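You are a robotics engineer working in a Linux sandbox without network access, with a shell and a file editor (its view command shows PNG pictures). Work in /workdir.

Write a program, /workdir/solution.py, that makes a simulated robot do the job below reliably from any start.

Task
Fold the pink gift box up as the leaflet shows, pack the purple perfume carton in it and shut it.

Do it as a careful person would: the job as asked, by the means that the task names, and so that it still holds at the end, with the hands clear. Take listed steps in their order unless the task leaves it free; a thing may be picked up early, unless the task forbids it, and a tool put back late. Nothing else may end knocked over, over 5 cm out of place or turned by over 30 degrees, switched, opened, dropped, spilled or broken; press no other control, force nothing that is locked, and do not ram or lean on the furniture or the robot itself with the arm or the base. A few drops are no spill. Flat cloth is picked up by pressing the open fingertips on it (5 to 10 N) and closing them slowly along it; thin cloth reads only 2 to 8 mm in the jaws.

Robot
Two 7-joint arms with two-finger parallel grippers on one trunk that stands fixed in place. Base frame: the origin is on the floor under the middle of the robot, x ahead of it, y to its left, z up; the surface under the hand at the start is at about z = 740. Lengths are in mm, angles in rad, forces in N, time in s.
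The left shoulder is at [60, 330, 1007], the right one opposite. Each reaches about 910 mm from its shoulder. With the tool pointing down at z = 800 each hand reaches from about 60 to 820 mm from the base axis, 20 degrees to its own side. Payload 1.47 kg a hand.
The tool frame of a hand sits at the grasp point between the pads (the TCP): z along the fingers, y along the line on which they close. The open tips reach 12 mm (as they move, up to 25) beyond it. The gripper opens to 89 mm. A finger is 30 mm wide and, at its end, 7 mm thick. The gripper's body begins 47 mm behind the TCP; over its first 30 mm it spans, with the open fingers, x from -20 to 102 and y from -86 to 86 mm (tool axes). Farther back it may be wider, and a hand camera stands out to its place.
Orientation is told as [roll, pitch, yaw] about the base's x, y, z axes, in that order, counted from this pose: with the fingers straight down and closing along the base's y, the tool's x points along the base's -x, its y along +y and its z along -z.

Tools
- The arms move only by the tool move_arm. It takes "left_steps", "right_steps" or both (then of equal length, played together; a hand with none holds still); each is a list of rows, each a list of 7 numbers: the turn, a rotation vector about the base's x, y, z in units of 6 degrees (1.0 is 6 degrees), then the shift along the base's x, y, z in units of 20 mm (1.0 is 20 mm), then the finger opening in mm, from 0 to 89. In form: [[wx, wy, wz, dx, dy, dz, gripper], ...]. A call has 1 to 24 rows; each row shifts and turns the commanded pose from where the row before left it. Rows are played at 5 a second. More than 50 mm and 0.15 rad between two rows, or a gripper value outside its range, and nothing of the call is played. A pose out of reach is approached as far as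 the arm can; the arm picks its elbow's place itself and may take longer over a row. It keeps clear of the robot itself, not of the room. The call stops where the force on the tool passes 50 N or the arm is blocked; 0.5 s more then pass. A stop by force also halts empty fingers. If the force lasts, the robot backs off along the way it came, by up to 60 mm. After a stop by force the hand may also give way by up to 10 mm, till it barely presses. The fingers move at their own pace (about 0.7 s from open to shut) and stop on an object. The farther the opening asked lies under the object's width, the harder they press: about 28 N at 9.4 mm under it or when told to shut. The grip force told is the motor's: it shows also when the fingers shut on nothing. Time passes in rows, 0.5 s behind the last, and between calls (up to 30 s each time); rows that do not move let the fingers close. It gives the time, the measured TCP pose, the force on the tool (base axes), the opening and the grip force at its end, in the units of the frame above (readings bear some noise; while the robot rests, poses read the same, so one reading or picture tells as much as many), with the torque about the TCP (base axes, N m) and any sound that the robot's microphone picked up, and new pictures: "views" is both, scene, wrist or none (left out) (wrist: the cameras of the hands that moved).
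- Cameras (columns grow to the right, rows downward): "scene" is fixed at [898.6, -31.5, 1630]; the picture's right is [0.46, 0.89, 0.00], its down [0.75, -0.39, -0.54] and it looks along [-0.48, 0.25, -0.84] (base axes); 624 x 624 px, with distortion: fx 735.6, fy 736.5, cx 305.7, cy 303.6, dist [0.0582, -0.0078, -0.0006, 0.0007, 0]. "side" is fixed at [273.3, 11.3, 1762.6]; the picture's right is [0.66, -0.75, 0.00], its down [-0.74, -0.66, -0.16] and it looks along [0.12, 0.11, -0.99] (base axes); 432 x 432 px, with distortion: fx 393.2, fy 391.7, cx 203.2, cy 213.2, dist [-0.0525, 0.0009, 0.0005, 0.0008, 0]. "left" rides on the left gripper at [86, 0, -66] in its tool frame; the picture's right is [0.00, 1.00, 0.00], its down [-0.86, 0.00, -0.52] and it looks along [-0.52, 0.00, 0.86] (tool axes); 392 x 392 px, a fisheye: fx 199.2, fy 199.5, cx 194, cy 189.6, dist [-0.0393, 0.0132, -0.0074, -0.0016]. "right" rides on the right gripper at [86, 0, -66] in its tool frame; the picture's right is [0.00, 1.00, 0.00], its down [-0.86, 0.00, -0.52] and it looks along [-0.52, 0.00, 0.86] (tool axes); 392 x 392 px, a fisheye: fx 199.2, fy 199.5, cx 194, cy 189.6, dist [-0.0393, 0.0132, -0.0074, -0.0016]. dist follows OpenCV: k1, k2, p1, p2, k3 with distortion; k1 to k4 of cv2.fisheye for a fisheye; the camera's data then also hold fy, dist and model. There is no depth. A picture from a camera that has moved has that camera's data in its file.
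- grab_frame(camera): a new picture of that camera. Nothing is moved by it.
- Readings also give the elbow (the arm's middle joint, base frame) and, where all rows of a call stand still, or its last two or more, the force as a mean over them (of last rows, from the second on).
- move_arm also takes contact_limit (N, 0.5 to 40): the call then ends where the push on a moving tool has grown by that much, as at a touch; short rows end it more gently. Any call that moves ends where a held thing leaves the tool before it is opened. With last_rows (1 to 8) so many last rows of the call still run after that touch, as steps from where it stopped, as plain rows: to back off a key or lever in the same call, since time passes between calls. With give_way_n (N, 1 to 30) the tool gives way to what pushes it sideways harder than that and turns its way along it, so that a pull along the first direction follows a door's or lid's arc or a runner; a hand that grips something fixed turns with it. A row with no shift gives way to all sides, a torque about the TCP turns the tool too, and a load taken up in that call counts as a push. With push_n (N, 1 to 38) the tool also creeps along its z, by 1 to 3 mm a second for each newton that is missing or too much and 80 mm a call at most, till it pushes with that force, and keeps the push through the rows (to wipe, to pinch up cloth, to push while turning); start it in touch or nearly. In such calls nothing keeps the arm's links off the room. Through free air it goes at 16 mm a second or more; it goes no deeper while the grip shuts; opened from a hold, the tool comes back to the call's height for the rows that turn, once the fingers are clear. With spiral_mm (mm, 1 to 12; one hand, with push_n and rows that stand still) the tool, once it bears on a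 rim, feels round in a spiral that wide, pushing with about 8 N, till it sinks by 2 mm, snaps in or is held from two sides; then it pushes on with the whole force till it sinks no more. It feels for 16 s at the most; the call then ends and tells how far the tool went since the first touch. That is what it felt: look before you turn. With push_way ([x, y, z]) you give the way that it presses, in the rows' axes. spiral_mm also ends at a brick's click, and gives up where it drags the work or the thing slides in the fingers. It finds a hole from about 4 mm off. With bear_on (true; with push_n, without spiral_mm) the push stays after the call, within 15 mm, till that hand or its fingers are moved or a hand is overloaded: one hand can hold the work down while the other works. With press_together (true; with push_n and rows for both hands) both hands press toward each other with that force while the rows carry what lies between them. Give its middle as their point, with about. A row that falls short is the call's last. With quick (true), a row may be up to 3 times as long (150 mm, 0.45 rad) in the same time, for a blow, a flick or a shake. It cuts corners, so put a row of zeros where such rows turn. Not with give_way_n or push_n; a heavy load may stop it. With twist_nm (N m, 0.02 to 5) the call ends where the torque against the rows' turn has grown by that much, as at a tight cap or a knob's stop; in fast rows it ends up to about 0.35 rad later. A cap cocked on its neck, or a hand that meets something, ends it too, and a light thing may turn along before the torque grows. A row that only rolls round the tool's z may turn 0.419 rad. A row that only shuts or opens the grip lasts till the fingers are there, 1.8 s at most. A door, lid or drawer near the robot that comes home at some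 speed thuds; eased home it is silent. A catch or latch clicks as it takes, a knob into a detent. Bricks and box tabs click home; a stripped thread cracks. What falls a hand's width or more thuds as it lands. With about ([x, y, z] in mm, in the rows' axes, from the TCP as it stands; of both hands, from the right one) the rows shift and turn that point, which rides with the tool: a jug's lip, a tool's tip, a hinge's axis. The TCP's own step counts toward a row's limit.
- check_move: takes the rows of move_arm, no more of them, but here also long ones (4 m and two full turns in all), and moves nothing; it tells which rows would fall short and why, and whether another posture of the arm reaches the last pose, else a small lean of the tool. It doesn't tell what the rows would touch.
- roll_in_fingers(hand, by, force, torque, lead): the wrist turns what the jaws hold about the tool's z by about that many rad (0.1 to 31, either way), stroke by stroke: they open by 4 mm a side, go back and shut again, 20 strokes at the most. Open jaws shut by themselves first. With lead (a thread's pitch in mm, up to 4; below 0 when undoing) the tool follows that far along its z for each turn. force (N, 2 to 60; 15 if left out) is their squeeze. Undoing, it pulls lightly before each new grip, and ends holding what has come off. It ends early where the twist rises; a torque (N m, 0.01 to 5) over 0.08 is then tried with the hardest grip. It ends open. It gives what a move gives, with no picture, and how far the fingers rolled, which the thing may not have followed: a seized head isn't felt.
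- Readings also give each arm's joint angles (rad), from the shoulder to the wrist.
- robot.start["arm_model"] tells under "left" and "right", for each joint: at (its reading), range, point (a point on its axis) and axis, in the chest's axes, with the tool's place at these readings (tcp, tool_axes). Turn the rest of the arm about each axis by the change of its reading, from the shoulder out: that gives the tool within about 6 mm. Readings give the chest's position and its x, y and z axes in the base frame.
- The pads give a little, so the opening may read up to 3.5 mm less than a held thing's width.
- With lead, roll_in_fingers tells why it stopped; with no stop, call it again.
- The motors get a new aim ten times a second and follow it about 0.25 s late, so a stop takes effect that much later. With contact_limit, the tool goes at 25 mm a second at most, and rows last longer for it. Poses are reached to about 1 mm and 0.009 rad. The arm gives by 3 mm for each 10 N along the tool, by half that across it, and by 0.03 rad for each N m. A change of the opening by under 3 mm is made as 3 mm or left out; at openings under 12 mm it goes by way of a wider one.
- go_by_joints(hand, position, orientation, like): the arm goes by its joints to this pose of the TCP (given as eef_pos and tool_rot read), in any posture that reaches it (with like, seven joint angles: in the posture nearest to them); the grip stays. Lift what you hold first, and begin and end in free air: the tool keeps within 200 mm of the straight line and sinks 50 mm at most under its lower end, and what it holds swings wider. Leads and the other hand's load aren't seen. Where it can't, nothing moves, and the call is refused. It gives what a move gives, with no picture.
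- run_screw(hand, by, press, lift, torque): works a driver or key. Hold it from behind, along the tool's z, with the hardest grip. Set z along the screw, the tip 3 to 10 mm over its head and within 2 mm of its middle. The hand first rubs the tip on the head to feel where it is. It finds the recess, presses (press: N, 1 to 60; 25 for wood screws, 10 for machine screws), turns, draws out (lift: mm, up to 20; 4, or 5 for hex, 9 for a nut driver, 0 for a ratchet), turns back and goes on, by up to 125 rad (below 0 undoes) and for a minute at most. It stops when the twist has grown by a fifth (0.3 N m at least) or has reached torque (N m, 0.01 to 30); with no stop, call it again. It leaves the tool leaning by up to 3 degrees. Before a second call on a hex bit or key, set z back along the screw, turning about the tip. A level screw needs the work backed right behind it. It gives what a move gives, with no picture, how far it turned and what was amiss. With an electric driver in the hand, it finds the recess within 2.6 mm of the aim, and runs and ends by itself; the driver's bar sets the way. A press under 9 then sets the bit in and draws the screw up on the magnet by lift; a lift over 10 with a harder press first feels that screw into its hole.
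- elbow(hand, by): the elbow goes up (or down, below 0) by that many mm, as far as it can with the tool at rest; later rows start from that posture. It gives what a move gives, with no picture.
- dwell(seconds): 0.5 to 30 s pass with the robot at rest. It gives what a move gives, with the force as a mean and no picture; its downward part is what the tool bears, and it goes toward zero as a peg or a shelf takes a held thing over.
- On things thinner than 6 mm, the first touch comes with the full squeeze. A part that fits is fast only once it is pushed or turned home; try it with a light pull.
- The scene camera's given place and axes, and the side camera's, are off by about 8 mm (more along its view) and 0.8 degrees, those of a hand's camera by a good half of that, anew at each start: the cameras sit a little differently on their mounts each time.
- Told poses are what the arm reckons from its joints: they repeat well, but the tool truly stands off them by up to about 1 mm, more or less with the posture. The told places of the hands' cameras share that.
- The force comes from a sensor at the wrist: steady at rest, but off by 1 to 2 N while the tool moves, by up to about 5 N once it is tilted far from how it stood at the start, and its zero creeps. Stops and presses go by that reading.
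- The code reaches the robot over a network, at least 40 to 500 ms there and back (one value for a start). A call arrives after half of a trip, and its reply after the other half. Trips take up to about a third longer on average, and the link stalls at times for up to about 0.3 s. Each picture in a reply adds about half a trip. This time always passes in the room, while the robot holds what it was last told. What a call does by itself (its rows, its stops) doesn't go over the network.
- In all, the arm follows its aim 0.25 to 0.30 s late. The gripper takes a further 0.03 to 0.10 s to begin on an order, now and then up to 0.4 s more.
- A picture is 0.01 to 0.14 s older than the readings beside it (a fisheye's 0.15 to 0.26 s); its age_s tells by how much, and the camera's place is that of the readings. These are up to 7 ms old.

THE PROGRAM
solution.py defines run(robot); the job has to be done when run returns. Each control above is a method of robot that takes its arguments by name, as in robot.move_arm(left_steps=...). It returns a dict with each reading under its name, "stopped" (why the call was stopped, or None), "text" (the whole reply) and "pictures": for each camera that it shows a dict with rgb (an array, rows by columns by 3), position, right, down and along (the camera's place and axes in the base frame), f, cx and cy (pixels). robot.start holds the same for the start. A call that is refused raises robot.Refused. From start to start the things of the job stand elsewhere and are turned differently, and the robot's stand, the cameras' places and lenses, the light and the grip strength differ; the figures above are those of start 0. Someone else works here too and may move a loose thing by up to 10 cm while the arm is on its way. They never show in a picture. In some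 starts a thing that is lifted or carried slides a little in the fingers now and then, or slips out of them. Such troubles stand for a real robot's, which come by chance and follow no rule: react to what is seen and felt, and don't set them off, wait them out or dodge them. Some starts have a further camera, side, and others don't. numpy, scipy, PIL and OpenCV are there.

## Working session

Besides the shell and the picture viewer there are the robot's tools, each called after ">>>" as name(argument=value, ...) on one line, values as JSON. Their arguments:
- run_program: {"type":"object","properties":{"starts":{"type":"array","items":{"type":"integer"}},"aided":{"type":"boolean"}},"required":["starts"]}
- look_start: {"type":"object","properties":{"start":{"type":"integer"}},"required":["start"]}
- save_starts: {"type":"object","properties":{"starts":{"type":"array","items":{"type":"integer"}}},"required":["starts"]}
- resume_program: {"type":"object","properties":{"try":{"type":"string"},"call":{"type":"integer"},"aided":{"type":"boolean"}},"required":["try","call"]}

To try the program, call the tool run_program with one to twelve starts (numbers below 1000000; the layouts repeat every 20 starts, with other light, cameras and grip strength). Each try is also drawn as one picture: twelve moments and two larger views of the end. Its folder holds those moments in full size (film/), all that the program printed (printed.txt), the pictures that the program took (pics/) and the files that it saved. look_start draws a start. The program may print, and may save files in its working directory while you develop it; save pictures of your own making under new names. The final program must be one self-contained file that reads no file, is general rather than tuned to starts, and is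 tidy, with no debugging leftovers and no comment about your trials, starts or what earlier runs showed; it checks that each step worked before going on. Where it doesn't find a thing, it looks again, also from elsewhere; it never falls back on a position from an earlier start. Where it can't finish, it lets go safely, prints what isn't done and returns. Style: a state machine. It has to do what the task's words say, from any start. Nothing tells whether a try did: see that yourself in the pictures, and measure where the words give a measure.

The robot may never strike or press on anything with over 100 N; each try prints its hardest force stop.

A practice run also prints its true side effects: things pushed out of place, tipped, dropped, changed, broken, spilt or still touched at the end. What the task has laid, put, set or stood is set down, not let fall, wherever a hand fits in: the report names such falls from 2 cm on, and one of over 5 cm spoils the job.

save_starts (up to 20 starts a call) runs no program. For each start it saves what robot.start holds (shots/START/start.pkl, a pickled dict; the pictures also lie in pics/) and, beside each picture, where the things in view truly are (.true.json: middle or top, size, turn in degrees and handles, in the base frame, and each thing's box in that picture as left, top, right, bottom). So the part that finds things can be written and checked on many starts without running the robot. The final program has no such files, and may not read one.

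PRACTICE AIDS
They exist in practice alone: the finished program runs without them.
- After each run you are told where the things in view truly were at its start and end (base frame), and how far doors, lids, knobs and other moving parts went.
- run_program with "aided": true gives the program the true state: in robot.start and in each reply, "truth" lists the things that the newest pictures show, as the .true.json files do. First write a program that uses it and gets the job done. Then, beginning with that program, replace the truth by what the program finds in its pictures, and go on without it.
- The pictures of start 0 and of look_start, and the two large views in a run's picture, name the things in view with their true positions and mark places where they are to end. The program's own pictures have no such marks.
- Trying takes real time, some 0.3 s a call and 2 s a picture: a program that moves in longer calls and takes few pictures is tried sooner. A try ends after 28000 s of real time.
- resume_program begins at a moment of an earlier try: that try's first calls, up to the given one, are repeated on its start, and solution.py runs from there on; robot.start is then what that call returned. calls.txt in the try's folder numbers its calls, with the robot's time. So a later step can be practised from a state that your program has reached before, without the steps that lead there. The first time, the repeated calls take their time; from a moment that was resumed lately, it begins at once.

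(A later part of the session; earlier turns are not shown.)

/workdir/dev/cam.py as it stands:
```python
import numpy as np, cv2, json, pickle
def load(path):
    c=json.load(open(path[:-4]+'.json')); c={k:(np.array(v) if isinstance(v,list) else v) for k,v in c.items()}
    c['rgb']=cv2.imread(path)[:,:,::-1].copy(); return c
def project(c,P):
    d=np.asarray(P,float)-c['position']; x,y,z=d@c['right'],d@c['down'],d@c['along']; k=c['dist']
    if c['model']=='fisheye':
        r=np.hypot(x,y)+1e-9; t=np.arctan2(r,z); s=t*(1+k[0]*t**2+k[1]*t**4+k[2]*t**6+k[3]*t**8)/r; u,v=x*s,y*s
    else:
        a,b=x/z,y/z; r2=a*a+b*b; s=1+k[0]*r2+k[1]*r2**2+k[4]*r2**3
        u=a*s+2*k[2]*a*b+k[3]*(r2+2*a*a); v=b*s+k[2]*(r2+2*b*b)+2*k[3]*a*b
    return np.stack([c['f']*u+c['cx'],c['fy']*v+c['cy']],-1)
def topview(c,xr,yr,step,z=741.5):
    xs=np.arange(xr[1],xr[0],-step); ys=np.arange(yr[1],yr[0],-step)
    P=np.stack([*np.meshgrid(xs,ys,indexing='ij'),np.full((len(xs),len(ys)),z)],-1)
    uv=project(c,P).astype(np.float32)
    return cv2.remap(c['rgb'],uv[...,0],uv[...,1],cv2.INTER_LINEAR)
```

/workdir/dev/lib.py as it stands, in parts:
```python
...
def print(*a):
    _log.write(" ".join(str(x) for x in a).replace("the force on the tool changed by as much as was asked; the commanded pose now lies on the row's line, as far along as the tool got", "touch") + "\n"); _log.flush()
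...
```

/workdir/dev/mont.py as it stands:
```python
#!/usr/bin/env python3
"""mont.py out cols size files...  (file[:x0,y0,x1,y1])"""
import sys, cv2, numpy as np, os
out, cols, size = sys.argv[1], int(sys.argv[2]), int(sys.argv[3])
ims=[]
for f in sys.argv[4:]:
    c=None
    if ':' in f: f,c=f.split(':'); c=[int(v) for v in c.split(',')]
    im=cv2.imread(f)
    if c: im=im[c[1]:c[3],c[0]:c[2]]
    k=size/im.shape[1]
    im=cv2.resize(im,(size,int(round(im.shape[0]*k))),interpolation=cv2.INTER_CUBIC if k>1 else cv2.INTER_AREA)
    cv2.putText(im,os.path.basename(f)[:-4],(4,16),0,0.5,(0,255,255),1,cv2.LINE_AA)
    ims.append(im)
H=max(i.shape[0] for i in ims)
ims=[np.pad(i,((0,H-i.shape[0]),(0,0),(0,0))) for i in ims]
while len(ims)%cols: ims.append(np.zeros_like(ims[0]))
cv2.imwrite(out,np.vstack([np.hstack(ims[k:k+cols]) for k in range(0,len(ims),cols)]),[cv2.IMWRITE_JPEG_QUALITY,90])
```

```bash
cd /workdir; for r in 056 058 061; do echo "== $r"; cut -c1-200 runs/${r}_start3/log.txt | head -50; done; ls runs/061_start3 runs/061_start3/pics | head -30; python3 -c "
import json;print(json.dumps(json.load(open('shots/3/pics/000_scene.true.json')))[:2500])"
```

```text
== 056
  >  BW=89 FW=89 LIW=86 LLW=-1 LOW=90 LWT=94 lid=-5 RBE=90 RFE=90 RIW=86 ROW=90 RWT=93 box (array([511., 139.,   1.]), -86.0, 0)
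clamp          t=724 L tip[-28.3 -53.6  32.1] F[0.2 0.7 0.3] w2.9
(30, 4.8) [114.1  51.  104. ] F [1.5 2.1 0.6] other [-0.6 -1.1  0.2] [13.2, 2.0, 91.4] [ 1.  -0.1  2. ] -86.0 1
(90, 4.8) [ 94.3  27.8 104.8] F [ 3.8  2.  -0.3] other [-3.2 -1.3  0. ] [73.9, 8.3, 91.5] [-0.9  1.1  4. ] -86.0 2
(150, 9.8) [ 59.   41.3 105.3] F [ 2.4 -1.2 -0.4] other [-1.7  2.2  0.6] [145.2, -3.2, 88.9] [-0.9  2.1  2. ] -85.0 0
(180, 16.8) [ 51.8  53.7 103.7] F [ 2.9 -2.  -0.5] other [-2.5  3.1  1.2] [163.0, -7.7, None] [-1.9  2.1  2. ] -84.0 0
(180, 22.8) [ 50.9  59.5 103.3] F [ 2.3 -2.9 -0.3] other [-1.5  3.3  1.5] [172.0, -9.3, None] [-0.8  3.1  2. ] -84.0 1
free      [151.5  69.2 100.4] F [ 0.5  0.6 -0.1] other [0.3 0.3 0. ] [96.7, -1.5, 89.1] [1.1 0.9 2. ] -86.0 0
  > right done BW=89 FW=90 LIW=86 LLW=-1 LOW=90 LWT=94 lid=-1 RBE=90 RFE=90 RIW=86 RLW=97 ROW=90 RWT=93 box (array([0., 0., 1.]), -86.0, 0)
clamp          t=796 R tip[ 28.3 -54.1  32.7] F[0.8 0.4 0. ] w2.9
(30, 1.4) [-113.9   47.7  103.3] F [-0.8  3.4 -0.4] other [ 1.  -1.  -0.1] [13.3, 6.2, 91.4] [0. 0. 3.] -86.0 1
(90, 1.4) [-93.1  24.1 103.5] F [-2.8  3.2 -1.2] other [ 3.2 -1.6  0.8] [80.6, 6.9, 91.4] [2.1 0.9 3. ] -86.0 2
(150, 6.4) [-58.   37.4 105.2] F [-2.2  0.3 -1.1] other [1.9 1.6 0.1] [145.2, -1.9, 89.8] [1.1 0.9 2. ] -87.0 0
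(180, 13.4) [-53.   51.5 104.4] F [-3.2 -1.3 -1.1] other [2.3 2.2 0.8] [150.0, -7.3, None] [3.2 2.8 2. ] -88.0 0
(180, 60) [-50.   87.3  91. ] F [-1.5 -3.3  2. ] other [1.4 4.  2.2] [172.0, -42.5, 84.8] [3.3 4.8 3. ] -88.0 1
free      [-153.    82.1   94. ] F [-0.2  1.8 -0.9] other [1.  0.2 0. ] [95.1, -19.3, 89.1] [1.1 0.9 2. ] -86.0 0
  > left done BW=89 FW=90 LBE=90 LIW=86 LLW=95 LOW=90 LWT=94 lid=-19 RFE=90 RIW=86 RLW=96 ROW=90 RWT=93 box (array([1.1, 0.9, 1. ]), -86.0, 0)
== 058
  >  BW=89 FW=90 LIW=86 LLW=95 LOW=90 LWT=94 lid=-19 RIW=86 RLW=96 ROW=90 RWT=93 box (array([512., 138.,   1.]), -86.0, 0)
clamp          t=864 R tip[ 28.3 -54.2  31. ] F[ 0.3 -0.   0. ] w2.9
pinch 3.1 [-25.   91.9 164.9] F [0.7 0.4 0.9] other [ 1.1  0.4 -0.2] [-0.4, -18.0, 89.4] [0. 0. 2.] -86.0 0
(35, 35)  [-24.9 114.2 153.7] F [-1.1 -0.7  4.9] other [1.2 2.  0.4] [32.4, -30.9, 88.0] [0. 0. 2.] -86.0 0
(60, 70)  [-24.7 143.6 121.7] F [-0.   1.3  5.3] other [1.9 0.6 1. ] [67.7, -54.8, 87.1] [0. 0. 2.] -86.0 0
(60, 92)  [-24.9 139.3 118.8] F [-1.4  1.2  4.4] other [1.7 0.4 1. ] [90.8, -56.1, 87.6] [0. 0. 2.] -86.0 0
free      [-24.7  81.3 222.7] F [0.5 0.4 0.3] other [ 0.6  0.3 -0.2] [46.2, -29.0, 89.9] [0. 0. 2.] -86.0 0
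  > tuck done BW=90 FW=90 LBE=90 LIW=86 LLW=95 LOW=90 LWT=94 lid=-29 RIW=86 RLW=96 ROW=90 RWT=93 TF=46 box (array([0., 0., 1.]), -86.0, 0)
grip 52.0 16.8
weight [-0.2 -0.7 -2.9]
over      [ 0.2 -5.5 84.8] F [ 1.   0.6 -2.7] other [0.6 0.6 0.5] [-29.0] [0. 0. 1.] -86.0 0
low       [ 0.2 -6.2 29. ] F [ 0.6  0.6 -2.8] other [0.6 0.6 0.5] [-29.0] [0. 0. 1.] -86.0 0
   STOPPED: stopped in row 4 (right hand): the force on the tool changed by as much as was asked; the commanded pose now l
set       [ 0.1 -6.  21.5] F [ 1.1  0.2 -2.6] other [0.6 0.6 0.6] [-29.0] [0. 0. 1.] -86.0 0
open      [ 0.1 -6.1 22.9] F [ 0.9  0.3 -0.4] other [0.7 0.5 0.5] [-29.0] [0. 0. 1.] -86.0 0
  > packed BW=90 FW=90 LIW=86 LLW=95 LOW=90 LWT=94 lid=-29 RFE=90 RIW=86 RLW=96 ROW=90 RWT=93 TF=46 box (array([0., 0., 1.]), -86.0, 0)
[ 0.6 -5.1 21. ]
hold           t=954 R tip[89.6 -5.5 56.7] F[ 1.3 -0.7 26.7] w0.0
  > held BW=90 FW=90 LIW=86 LLW=95 LOW=90 LWT=94 lid=-29 RIW=86 RLW=96 ROW=90 RWT=93 TF=46 box (array([0., 0., 1.]), -86.0, 0)
behind    [ 31.1  74.  140.6] F [0.9 0.3 0.3] other [ 0.8  0.4 -0.4] [-29.0, 46.1, 95.0, 96.5, 90.2] [-11.    0.8   1. ] -87.0 0
lid 15    [ 29.2  -8.8 139.9] F [0.5 1.2 0.8] other [ 0.4  0.1 -0.5] [11.5, 46.1, 95.0, 96.5, 90.2] [-11.   -0.2   1. ] -87.0 0
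lid 40    [ 29.9 -30.2 119.5] F [0.5 2.  3.4] other [ 0.5  0.1 -0.3] [35.7, 46.1, 95.0, 96.5, 90.2] [-11.   -0.2   1. ] -87.0 0
lid 57    [ 29.7 -42.6 107.9] F [0.9 1.4 3.6] other [ 0.5  0.2 -0.4] [53.8, 46.1, 95.0, 96.5, 90.2] [-11.   -0.2   1. ] -87.0 0
narrow    [ 30.6 -30.8 103.1] F [ 1.5 -0.1  2.2] other [ 0.4  0.2 -0.5] [50.2, 59.5, 95.0, 96.5, 90.2] [-11.6  -8.2   1. ] -92.0 0
tuck 75   [ 29.5 -28.4  95. ] F [ 0.8 -0.6  2.4] other [ 0.8  0.2 -0.7] [57.2, 65.1, 95.0, 96.5, 90.2] [-16.8   3.2   1. ] -86.0 0
tuck 112  [ 29.2 -21.1  90.8] F [ 0.4 -0.4  1.8] other [ 0.8  0.4 -0.6] [62.8, 62.0, 95.0, 96.5, 90.2] [-22.8  17.6   1. ] -80.0 0
entered   [ 30.1 -28.4  70. ] F [ 0.9 -1.   1.3] other [ 0.8  0.3 -0.6] [74.0, 60.5, 95.0, 96.5, 90.2] [-22.8  17.6   1. ] -80.0 0
opened    [ 30.  -42.7  69.7] F [-0.2  1.9  1.6] other [ 1.   0.3 -0.3] [73.6, 46.3, 95.0, 96.5, 90.2] [-22.8  17.6   1. ] -80.0 0
86        [ 29.4 -46.8  57.4] F [0.4 0.2 1.7] other [ 0.4 -0.1 -0.4] [84.9, 46.3, 95.0, 96.5, 90.2] [-22.8  17.6   1. ] -80.0 0
   OFF left 4.3 0.015
92        [ 29.7 -44.6  54.2] F [0.3 1.3 7.8] other [ 0.3 -0.3 -0.5] [86.3, 38.0, 95.0, 96.5, 90.2] [-22.8  17.6   1. ] -80.0 0
released  [ 29.2 -30.4  95.1] F [0.3 0.5 0.2] other [ 0.4 -0.1 -0.5] [57.0, 37.8, 95.0, 96.5, 90.3] [-22.8  17.6   1. ] -80.0 0
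   OFF left 4.7 0.093
  > shut BW=91 FW=90 LIW=86 LLW=95 LOW=90 LWT=94 lid=51 RLW=96 ROW=90 RWT=93 TF=38 box (array([-22.8,  17.6,   1. ]), -80.0, 0)
== 061
  >  BW=90 FW=90 LBE=90 LFE=90 LIW=86 LLW=95 LOW=90 LWT=94 lid=-29 RIW=86 RLW=96 ROW=90 RWT=93 TF=46 box (array([512., 138.,   1.]), -86.0, 0)
grip 52.0 17.0
weight [ 0.  -0.5 -2.9]
over      [ 1.6 -5.  85.4] F [ 0.6  0.6 -2.6] other [0.8 0.1 0.4] [-29.0] [0. 0. 1.] -86.0 0
low       [-0.5 -6.  28.3] F [ 0.7  0.8 -2.5] other [0.8 0.1 0.4] [-29.0] [0. 0. 1.] -86.0 0
   STOPPED: stopped in row 4 (right hand): the force on the tool changed by as much as was asked; the commanded pose now l
set       [-0.8 -6.3 21.1] F [ 0.8  0.5 -2.3] other [0.9 0.1 0.4] [-29.0] [-0.9  1.1  1. ] -86.0 0
open      [-0.8 -6.5 22.4] F [ 0.8 -0.1 -0.3] other [0.8 0.1 0.3] [-29.0] [-0.9  1.1  1. ] -86.0 0
  > packed BW=90 FW=90 LIW=86 LLW=95 LOW=90 LWT=94 lid=-29 RFE=90 RIW=86 RLW=96 ROW=90 RWT=93 TF=46 box (array([-0.9,  1.1,  1. ]), -86.0, 0)
[ 0.5 -7.1 21. ]
behind    [ 29.8  74.2 140.6] F [0.9 0.6 0.5] other [ 0.5  0.3 -0.3] [-29.0, 46.2, 95.1, 96.5, 90.2] [0. 0. 1.] -86.0 0
lid 30    [ 29.7 -24.3 127.9] F [0.8 1.8 2. ] other [ 0.5 -0.  -0.2] [25.8, 46.1, 95.0, 96.5, 90.2] [-0.1 -1.   1. ] -87.0 0
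lid 66    [ 29.7 -47.9  97.6] F [1.3 1.3 3.4] other [ 0.6  0.3 -0.1] [62.9, 46.0, 95.0, 96.5, 90.2] [-0.1 -1.   1. ] -87.0 0
bumper         t=971 L tip[ 29.7 -47.9  97.7] F[0.6 0.7 2.6] w89.2 R tip[17.  68.5 39.5] F[ 0.7  0.4 -0.8] w0.0
narrow    [ 30.2 -36.   93.4] F [0.6 0.5 2. ] other [ 0.8  0.4 -0.3] [59.6, 46.0, 95.0, 96.5, 90.2] [ 1.4 -9.1  1. ] -91.0 0
tuck (58, 75, 2) [ 29.7 -27.2  93.5] F [ 1.  -2.8  2.4] other [ 0.6  2.9 -0.6] [61.5, 61.2, 95.0, None, 90.2] [-2.   0.1  1. ] -88.0 0
               t=976 L tip[ 29.7 -27.2  93.5] F[ 1.  -2.8  2.4] w54.4 R tip[17.3 69.  39.6] F[ 0.6  2.9 -0.6] w0.0
tuck (54, 114, 4) [ 31.1 -17.5  94.1] F [ 1.1 -8.1  5. ] other [-0.6  7.3 -0.4] [59.5, 110.7, 95.0, None, 90.2] [-0.9  2.1  1. ] -88.0 0
               t=978 L tip[ 31.1 -17.5  94.1] F[ 1.1 -8.1  5. ] w40.4 R tip[18.  71.9 39.7] F[-0.6  7.3 -0.4] w0.0
entered   [ 31.2 -26.5  67. ] F [ 1.1 -5.8  1.7] other [-0.   6.7 -0.3] [77.9, 111.1, 95.0, None, 90.2] [-0.8  3.1  1. ] -88.0 0
opened    [ 29.1 -42.7  68.8] F [0.2 0.7 0.1] other [ 0.4  0.7 -0.5] [77.7, 99.2, 95.0, None, 90.1] [-3.2 -2.8  1. ] -89.0 0
86        [ 29.7 -46.3  57.9] F [ 0.3 -0.1  3.4] other [ 0.6  0.7 -0.4] [83.7, 95.3, 95.0, None, 90.1] [-3.2 -2.8  1. ] -89.0 0
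94        [ 29.8 -45.8  49.4] F [0.1 0.2 4.3] other [ 0.4  0.4 -0.4] [91.5, 88.0, 95.0, None, 89.7] [-3.2 -2.8  1. ] -89.0 0
released  [ 29.9 -29.8  94.5] F [0.5 0.6 0.4] other [ 0.3 -0.3 -0.6] [91.5, 88.0, 95.0, 96.5, 89.7] [-3.2 -2.8  1. ] -89.0 0
   OFF left 4.7 0.094
  > shut BW=91 FW=90 LFE=90 LIW=86 LLW=95 LOW=90 LWT=94 lid=92 RIW=86 RLW=96 ROW=90 RWT=93 TF=88 box (array([-3.2, -2.8,  1. ]), -89.0, 0)
runs/061_start3:
calls.txt
film
film.png
log.txt
pics
printed.txt
solution.py
trace.txt

runs/061_start3/pics:
687_scene.json
687_scene.png
688_left.json
688_left.png
689_right.json
689_right.png
698_right.json
698_right.png
699_left.json
699_left.png
700_scene.json
700_scene.png
702_right.json
702_right.png
703_left.json
703_left.png
704_scene.json
704_scene.png
706_right.json
{"time_s": 0.0, "things": [{"name": "pink gift box", "centre": [475.0, 142.0, 741.0], "size": [186.0, 108.0, 3.0], "yaw": -97.0, "tilt": 0, "foot_top_z": [740.0, 743.0], "box": [236, 320, 370, 437]}, {"name": "purple perfume carton", "centre": [557.0, -112.0, 758.0], "size": [120.0, 52.0, 36.0], "yaw": 21.0, "tilt": 0, "foot_top_z": [740.0, 776.0], "box": [258, 229, 337, 270]}, {"name": "pink gift box inside", "top": [479.0, 142.0, 743.0], "size": [142.0, 81.0], "yaw": -97.0}, {"name": "pink gift box right inner wall", "centre": [452.0, -36.0, 741.0], "handles": [[450.0, -54.0, 741.0]], "moves": "turns", "axis": [-0.99, 0.13, 0.0], "pivot": [456.0, -10.0, 741.0], "now": 0.0, "shut_open": [90.0, 0.0], "box": [314, 278, 389, 313]}, {"name": "pink gift box right wall top", "centre": [456.0, -7.0, 741.0], "moves": "turns", "axis": [-0.99, 0.13, 0.0], "pivot": [457.0, -3.0, 741.0], "now": 0.0, "shut_open": [90.0, 0.0], "box": [312, 297, 381, 315]}, {"name": "pink gift box right back ear", "centre":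 [539.0, 19.0, 741.0], "handles": [[533.0, 2.0, 741.0]], "moves": "turns", "axis": [-0.99, 0.13, 0.0], "pivot": [544.0, 43.0, 741.0], "now": 0.0, "shut_open": [90.0, 0.0], "box": [263, 296, 306, 321]}, {"name": "pink gift box right outer wall", "centre": [460.0, 23.0, 741.0], "moves": "turns", "axis": [-0.99, 0.13, 0.0], "pivot": [463.0, 50.0, 741.0], "now": -0.0, "shut_open": [90.0, 0.0], "box": [297, 299, 382, 339]}, {"name": "pink gift box right lid wing", "centre": [622.0, 21.0, 741.0], "handles": [[631.0, 3.0, 741.0]], "moves": "turns", "axis": [-0.99, 0.13, 0.0], "pivot": [621.0, 41.0, 741.0], "now": 0.0, "shut_open": [90.0, 0.0], "box": [199, 286, 259, 315]}, {"name": "pink gift box right front ear", "centre": [382.0, 40.0, 741.0], "handles": [[384.0, 21.0, 741.0]], "moves": "turns", "axis": [-0.99, 0.13, 0.0], "pivot": [383.0, 63.0, 741.0], "now": -0.0, "shut_open": [90.0, 0.0], "box": [372, 320, 409, 349]}, {"name": "pink gift box left front ear", "centre": [411.0, 265.0, 741.0], "handles": [[417.0, 282.0, 741.0]], "moves": "turns", "axis": [0.99, -0.13, 0.0], "pivot": [406.0, 242.0, 741.0], "now": -0.0, "shut_open": [90.0, 0.0], "box": [310, 434, 364, 477]}, {"name": "pink gift box front wall", "centre": [396.0, 152.0, 741.0], "moves": "turns", "axis": [0.13, 0.99, 0.0], "pivot": [422.0, 149.0, 741.0], "now": 0.0, "shut_open": [90.0, 0.0], "box": [322, 339, 407, 448]}, {"name": "pink gift box left outer wall", "centre": [491.0, 261.0, 741.0], "moves": "turns
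```

```bash
cd /workdir; python3 dev/mont.py /tmp/a.jpg 3 520 runs/061_start3/pics/687_scene.png runs/061_start3/pics/688_left.png runs/061_start3/pics/689_right.png $(ls runs/061_start3/pics/*_scene.png | tail -1) $(ls runs/061_start3/pics/*_left.png | tail -1) $(ls runs/061_start3/pics/*_right.png | tail -1); cat runs/061_start3/pics/688_left.json; tail -3 runs/061_start3/calls.txt | cut -c1-200
```

```text
{"position": [351.5, 348.0, 1032.0], "right": [-0.0747, 0.9972, 0.0009], "down": [0.8536, 0.0634, 0.5171], "along": [0.5156, 0.0394, -0.8559], "f": 199.2, "cx": 194.0, "cy": 189.6, "fy": 199.5, "dist": [-0.0393, 0.0132, -0.0074, -0.0016], "model": "fisheye", "age_s": 0.203}709 1012.2 s grab_frame
710 1012.3 s grab_frame
711 1012.5 s grab_frame
```

View /tmp/a.jpg

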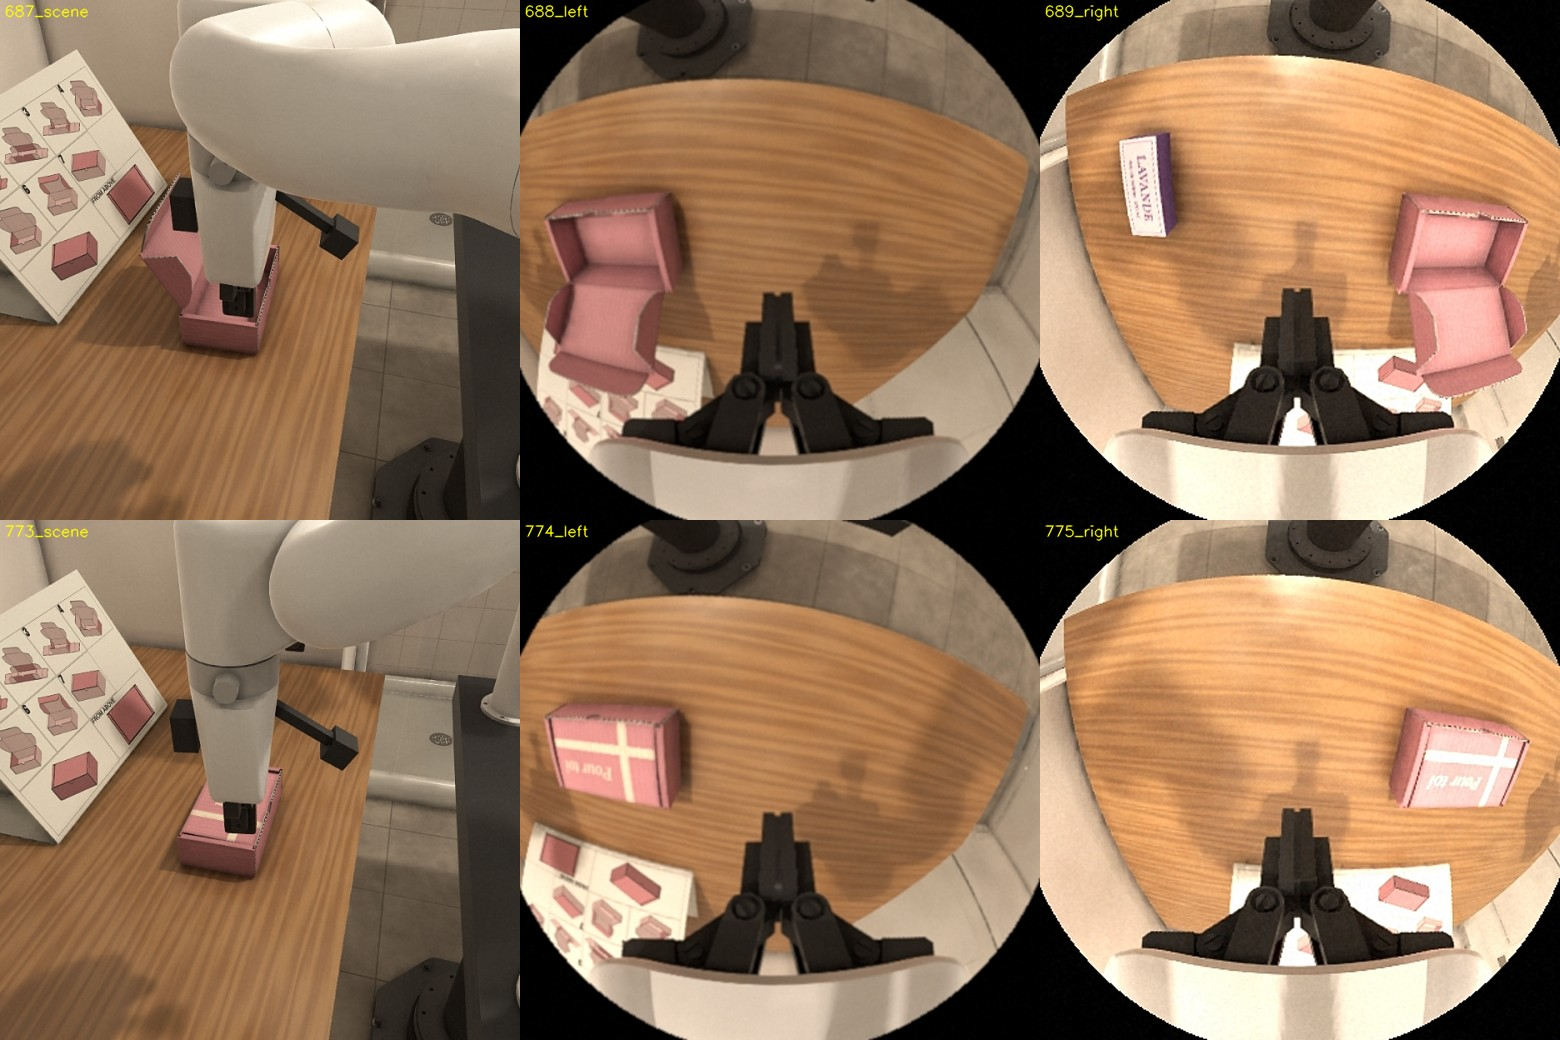

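```bash
cd /workdir; python3 - <<'E'
import pickle,json,numpy as np
for i in range(20):
    s=pickle.load(open(f'shots/{i}/start.pkl','rb'))
    T={}
    for c in s['pictures']:
        for t in json.load(open(f'shots/{i}/pics/000_{c}.true.json'))['things']:
            if 'moves' not in t and 'inside' not in t['name']: T[t['name']]=t
    print(i,np.round(s['left_eef_pos']),np.round(s['left_tool_rot'],1),np.round(s['right_eef_pos']),np.round(s['right_tool_rot'],1),list(s['pictures']),[(k[:6],v['centre'][:2],v['yaw']) for k,v in T.items() if 'pink' not in k],s['pictures']['left']['rgb'].shape[0],s['pictures']['left']['model'])
print([k for k in s])
E
cat dev/tv.py; ls /tmp/*.jpg /tmp/*.png 2>/dev/null | head -20
```

```text
0 [ 423.  482. 1007.] [0. 0. 0.] [ 462.  -34. 1042.] [ 0.  0. -0.] ['scene', 'right', 'left', 'side'] [('purple', [378.0, -50.0], -135.0)] 392 fisheye
1 [ 431.  169. 1048.] [ 0. -0.  0.] [ 528. -212.  989.] [0. 0. 0.] ['scene', 'right', 'left', 'side'] [('purple', [372.0, -173.0], 172.0), ('gift b', [738.0, 8.0], -108.0)] 392 fisheye
2 [541. 323. 991.] [ 0. -0.  0.] [ 441. -141. 1057.] [0. 0. 0.] ['scene', 'right', 'left', 'side'] [('purple', [473.0, -112.0], 38.0), ('gift b', [857.0, 274.0], -107.0)] 392 fisheye
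3 [ 408.  219. 1082.] [0. 0. 0.] [ 514.  -88. 1018.] [0. 0. 0.] ['scene', 'right', 'left', 'side'] [('purple', [557.0, -112.0], 21.0)] 392 fisheye
4 [ 417.  200. 1084.] [ 0. -0.  0.] [ 439. -146. 1012.] [0. 0. 0.] ['scene', 'right', 'left', 'side'] [('purple', [497.0, -155.0], 174.0)] 392 fisheye
5 [ 442.  137. 1025.] [0. 0. 0.] [ 432. -167. 1056.] [ 0. -0.  0.] ['scene', 'right', 'left', 'side'] [('purple', [492.0, -238.0], -143.0)] 392 fisheye
6 [508. 429. 998.] [0. 0. 0.] [547. -91. 999.] [0. 0. 0.] ['scene', 'right', 'left', 'side'] [('purple', [470.0, -132.0], 45.0), ('gift b', [756.0, 103.0], -107.0)] 392 fisheye
7 [ 408.  219. 1059.] [ 0. -0.  0.] [457. -70. 980.] [0. 0. 0.] ['scene', 'right', 'left', 'side'] [('purple', [602.0, -80.0], -132.0)] 392 fisheye
8 [ 387.  254. 1082.] [ 0.  0. -0.] [ 388.  -49. 1062.] [0. 0. 0.] ['scene', 'right', 'left', 'side'] [('purple', [510.0, -57.0], 7.0)] 392 fisheye
9 [ 436.  154. 1029.] [0. 0. 0.] [ 517. -242. 1008.] [0. 0. 0.] ['scene', 'right', 'left', 'side'] [('purple', [447.0, -282.0], 95.0)] 392 fisheye
10 [ 463.  268. 1032.] [-0. -0.  0.] [ 446. -124. 1056.] [0. 0. 0.] ['scene', 'right', 'left', 'side'] [('purple', [412.0, -139.0], -118.0)] 392 fisheye
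11 [ 451.  102. 1029.] [0. 0. 0.] [ 373. -274. 1082.] [ 0.  0. -0.] ['scene', 'right', 'left', 'side'] [('purple', [567.0, -280.0], 107.0)] 392 fisheye
12 [508. 431. 988.] [-0. -0.  0.] [561. -29. 975.] [0. 0. 0.] ['scene', 'right', 'left', 'side'] [('purple', [542.0, -98.0], 39.0)] 392 fisheye
13 [ 442.  255. 1003.] [0. 0. 0.] [ 440. -145. 1045.] [0. 0. 0.] ['scene', 'right', 'left', 'side'] [('purple', [555.0, -170.0], -164.0)] 392 fisheye
14 [ 408.  219. 1084.] [-0.  0.  0.] [ 435. -157. 1026.] [0. 0. 0.] ['scene', 'right', 'left', 'side'] [('purple', [460.0, -214.0], 6.0)] 392 fisheye
15 [460.  53. 978.] [0. 0. 0.] [ 443. -310. 1005.] [0. 0. 0.] ['scene', 'right', 'left', 'side'] [('purple', [442.0, -322.0], -57.0)] 392 fisheye
16 [438. 149. 999.] [0. 0. 0.] [ 542. -282. 1009.] [ 0. -0.  0.] ['scene', 'right', 'left', 'side'] [('purple', [387.0, -323.0], 102.0)] 392 fisheye
17 [ 373.  120. 1077.] [0. 0. 0.] [ 481. -232. 1011.] [-0.  0.  0.] ['scene', 'right', 'left', 'side'] [('purple', [532.0, -295.0], -4.0)] 392 fisheye
18 [ 451.  270. 1010.] [0. 0. 0.] [ 372. -124. 1079.] [0. 0. 0.] ['scene', 'right', 'left', 'side'] [('purple', [505.0, -245.0], -57.0)] 392 fisheye
19 [ 437.  307. 1043.] [ 0.  0. -0.] [ 388.  -52. 1055.] [-0.  0. -0.] ['scene', 'right', 'left', 'side'] [('purple', [490.0, -96.0], -170.0)] 392 fisheye
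['stopped', 'text', 'clock', 'left_eef_pos', 'left_tool_rot', 'left_ft_force', 'left_moment', 'left_grip_width', 'left_grasp_force', 'left_joint angles', 'left_elbow', 'right_eef_pos', 'right_tool_rot', 'right_ft_force', 'right_moment', 'right_grip_width', 'right_grasp_force', 'right_joint angles', 'right_elbow', 'chest position', 'chest axes', 'pictures', 'arm_model']
import sys; sys.path.insert(0,'/workdir/dev')
from cam import *
import glob
ims=[]
for s in range(20):
    c=load(glob.glob(f'/workdir/shots/{s}/pics/*scene.png')[0])
    im=topview(c,(100,900),(-500,600),3.4).copy()
    for x in range(200,900,100): cv2.line(im,(0,int((900-x)/3.4)),(8,int((900-x)/3.4)),(255,255,0))
    for y in range(-400,600,200): cv2.line(im,(int((600-y)/3.4),228),(int((600-y)/3.4),236),(255,255,0))
    cv2.putText(im,str(s),(12,18),0,0.6,(0,255,0),2); ims.append(im)
cv2.imwrite('/tmp/tv.jpg',np.vstack([np.hstack(ims[i:i+5]) for i in range(0,20,5)])[:,:,::-1])
/tmp/a.jpg
/tmp/m.png
/tmp/tv.jpg
```

```bash
cd /workdir; python3 dev/mont.py /tmp/a.jpg 5 380 $(for i in $(seq 0 19); do echo shots/$i/pics/000_scene.png; done)
```

```text
(no output)
```

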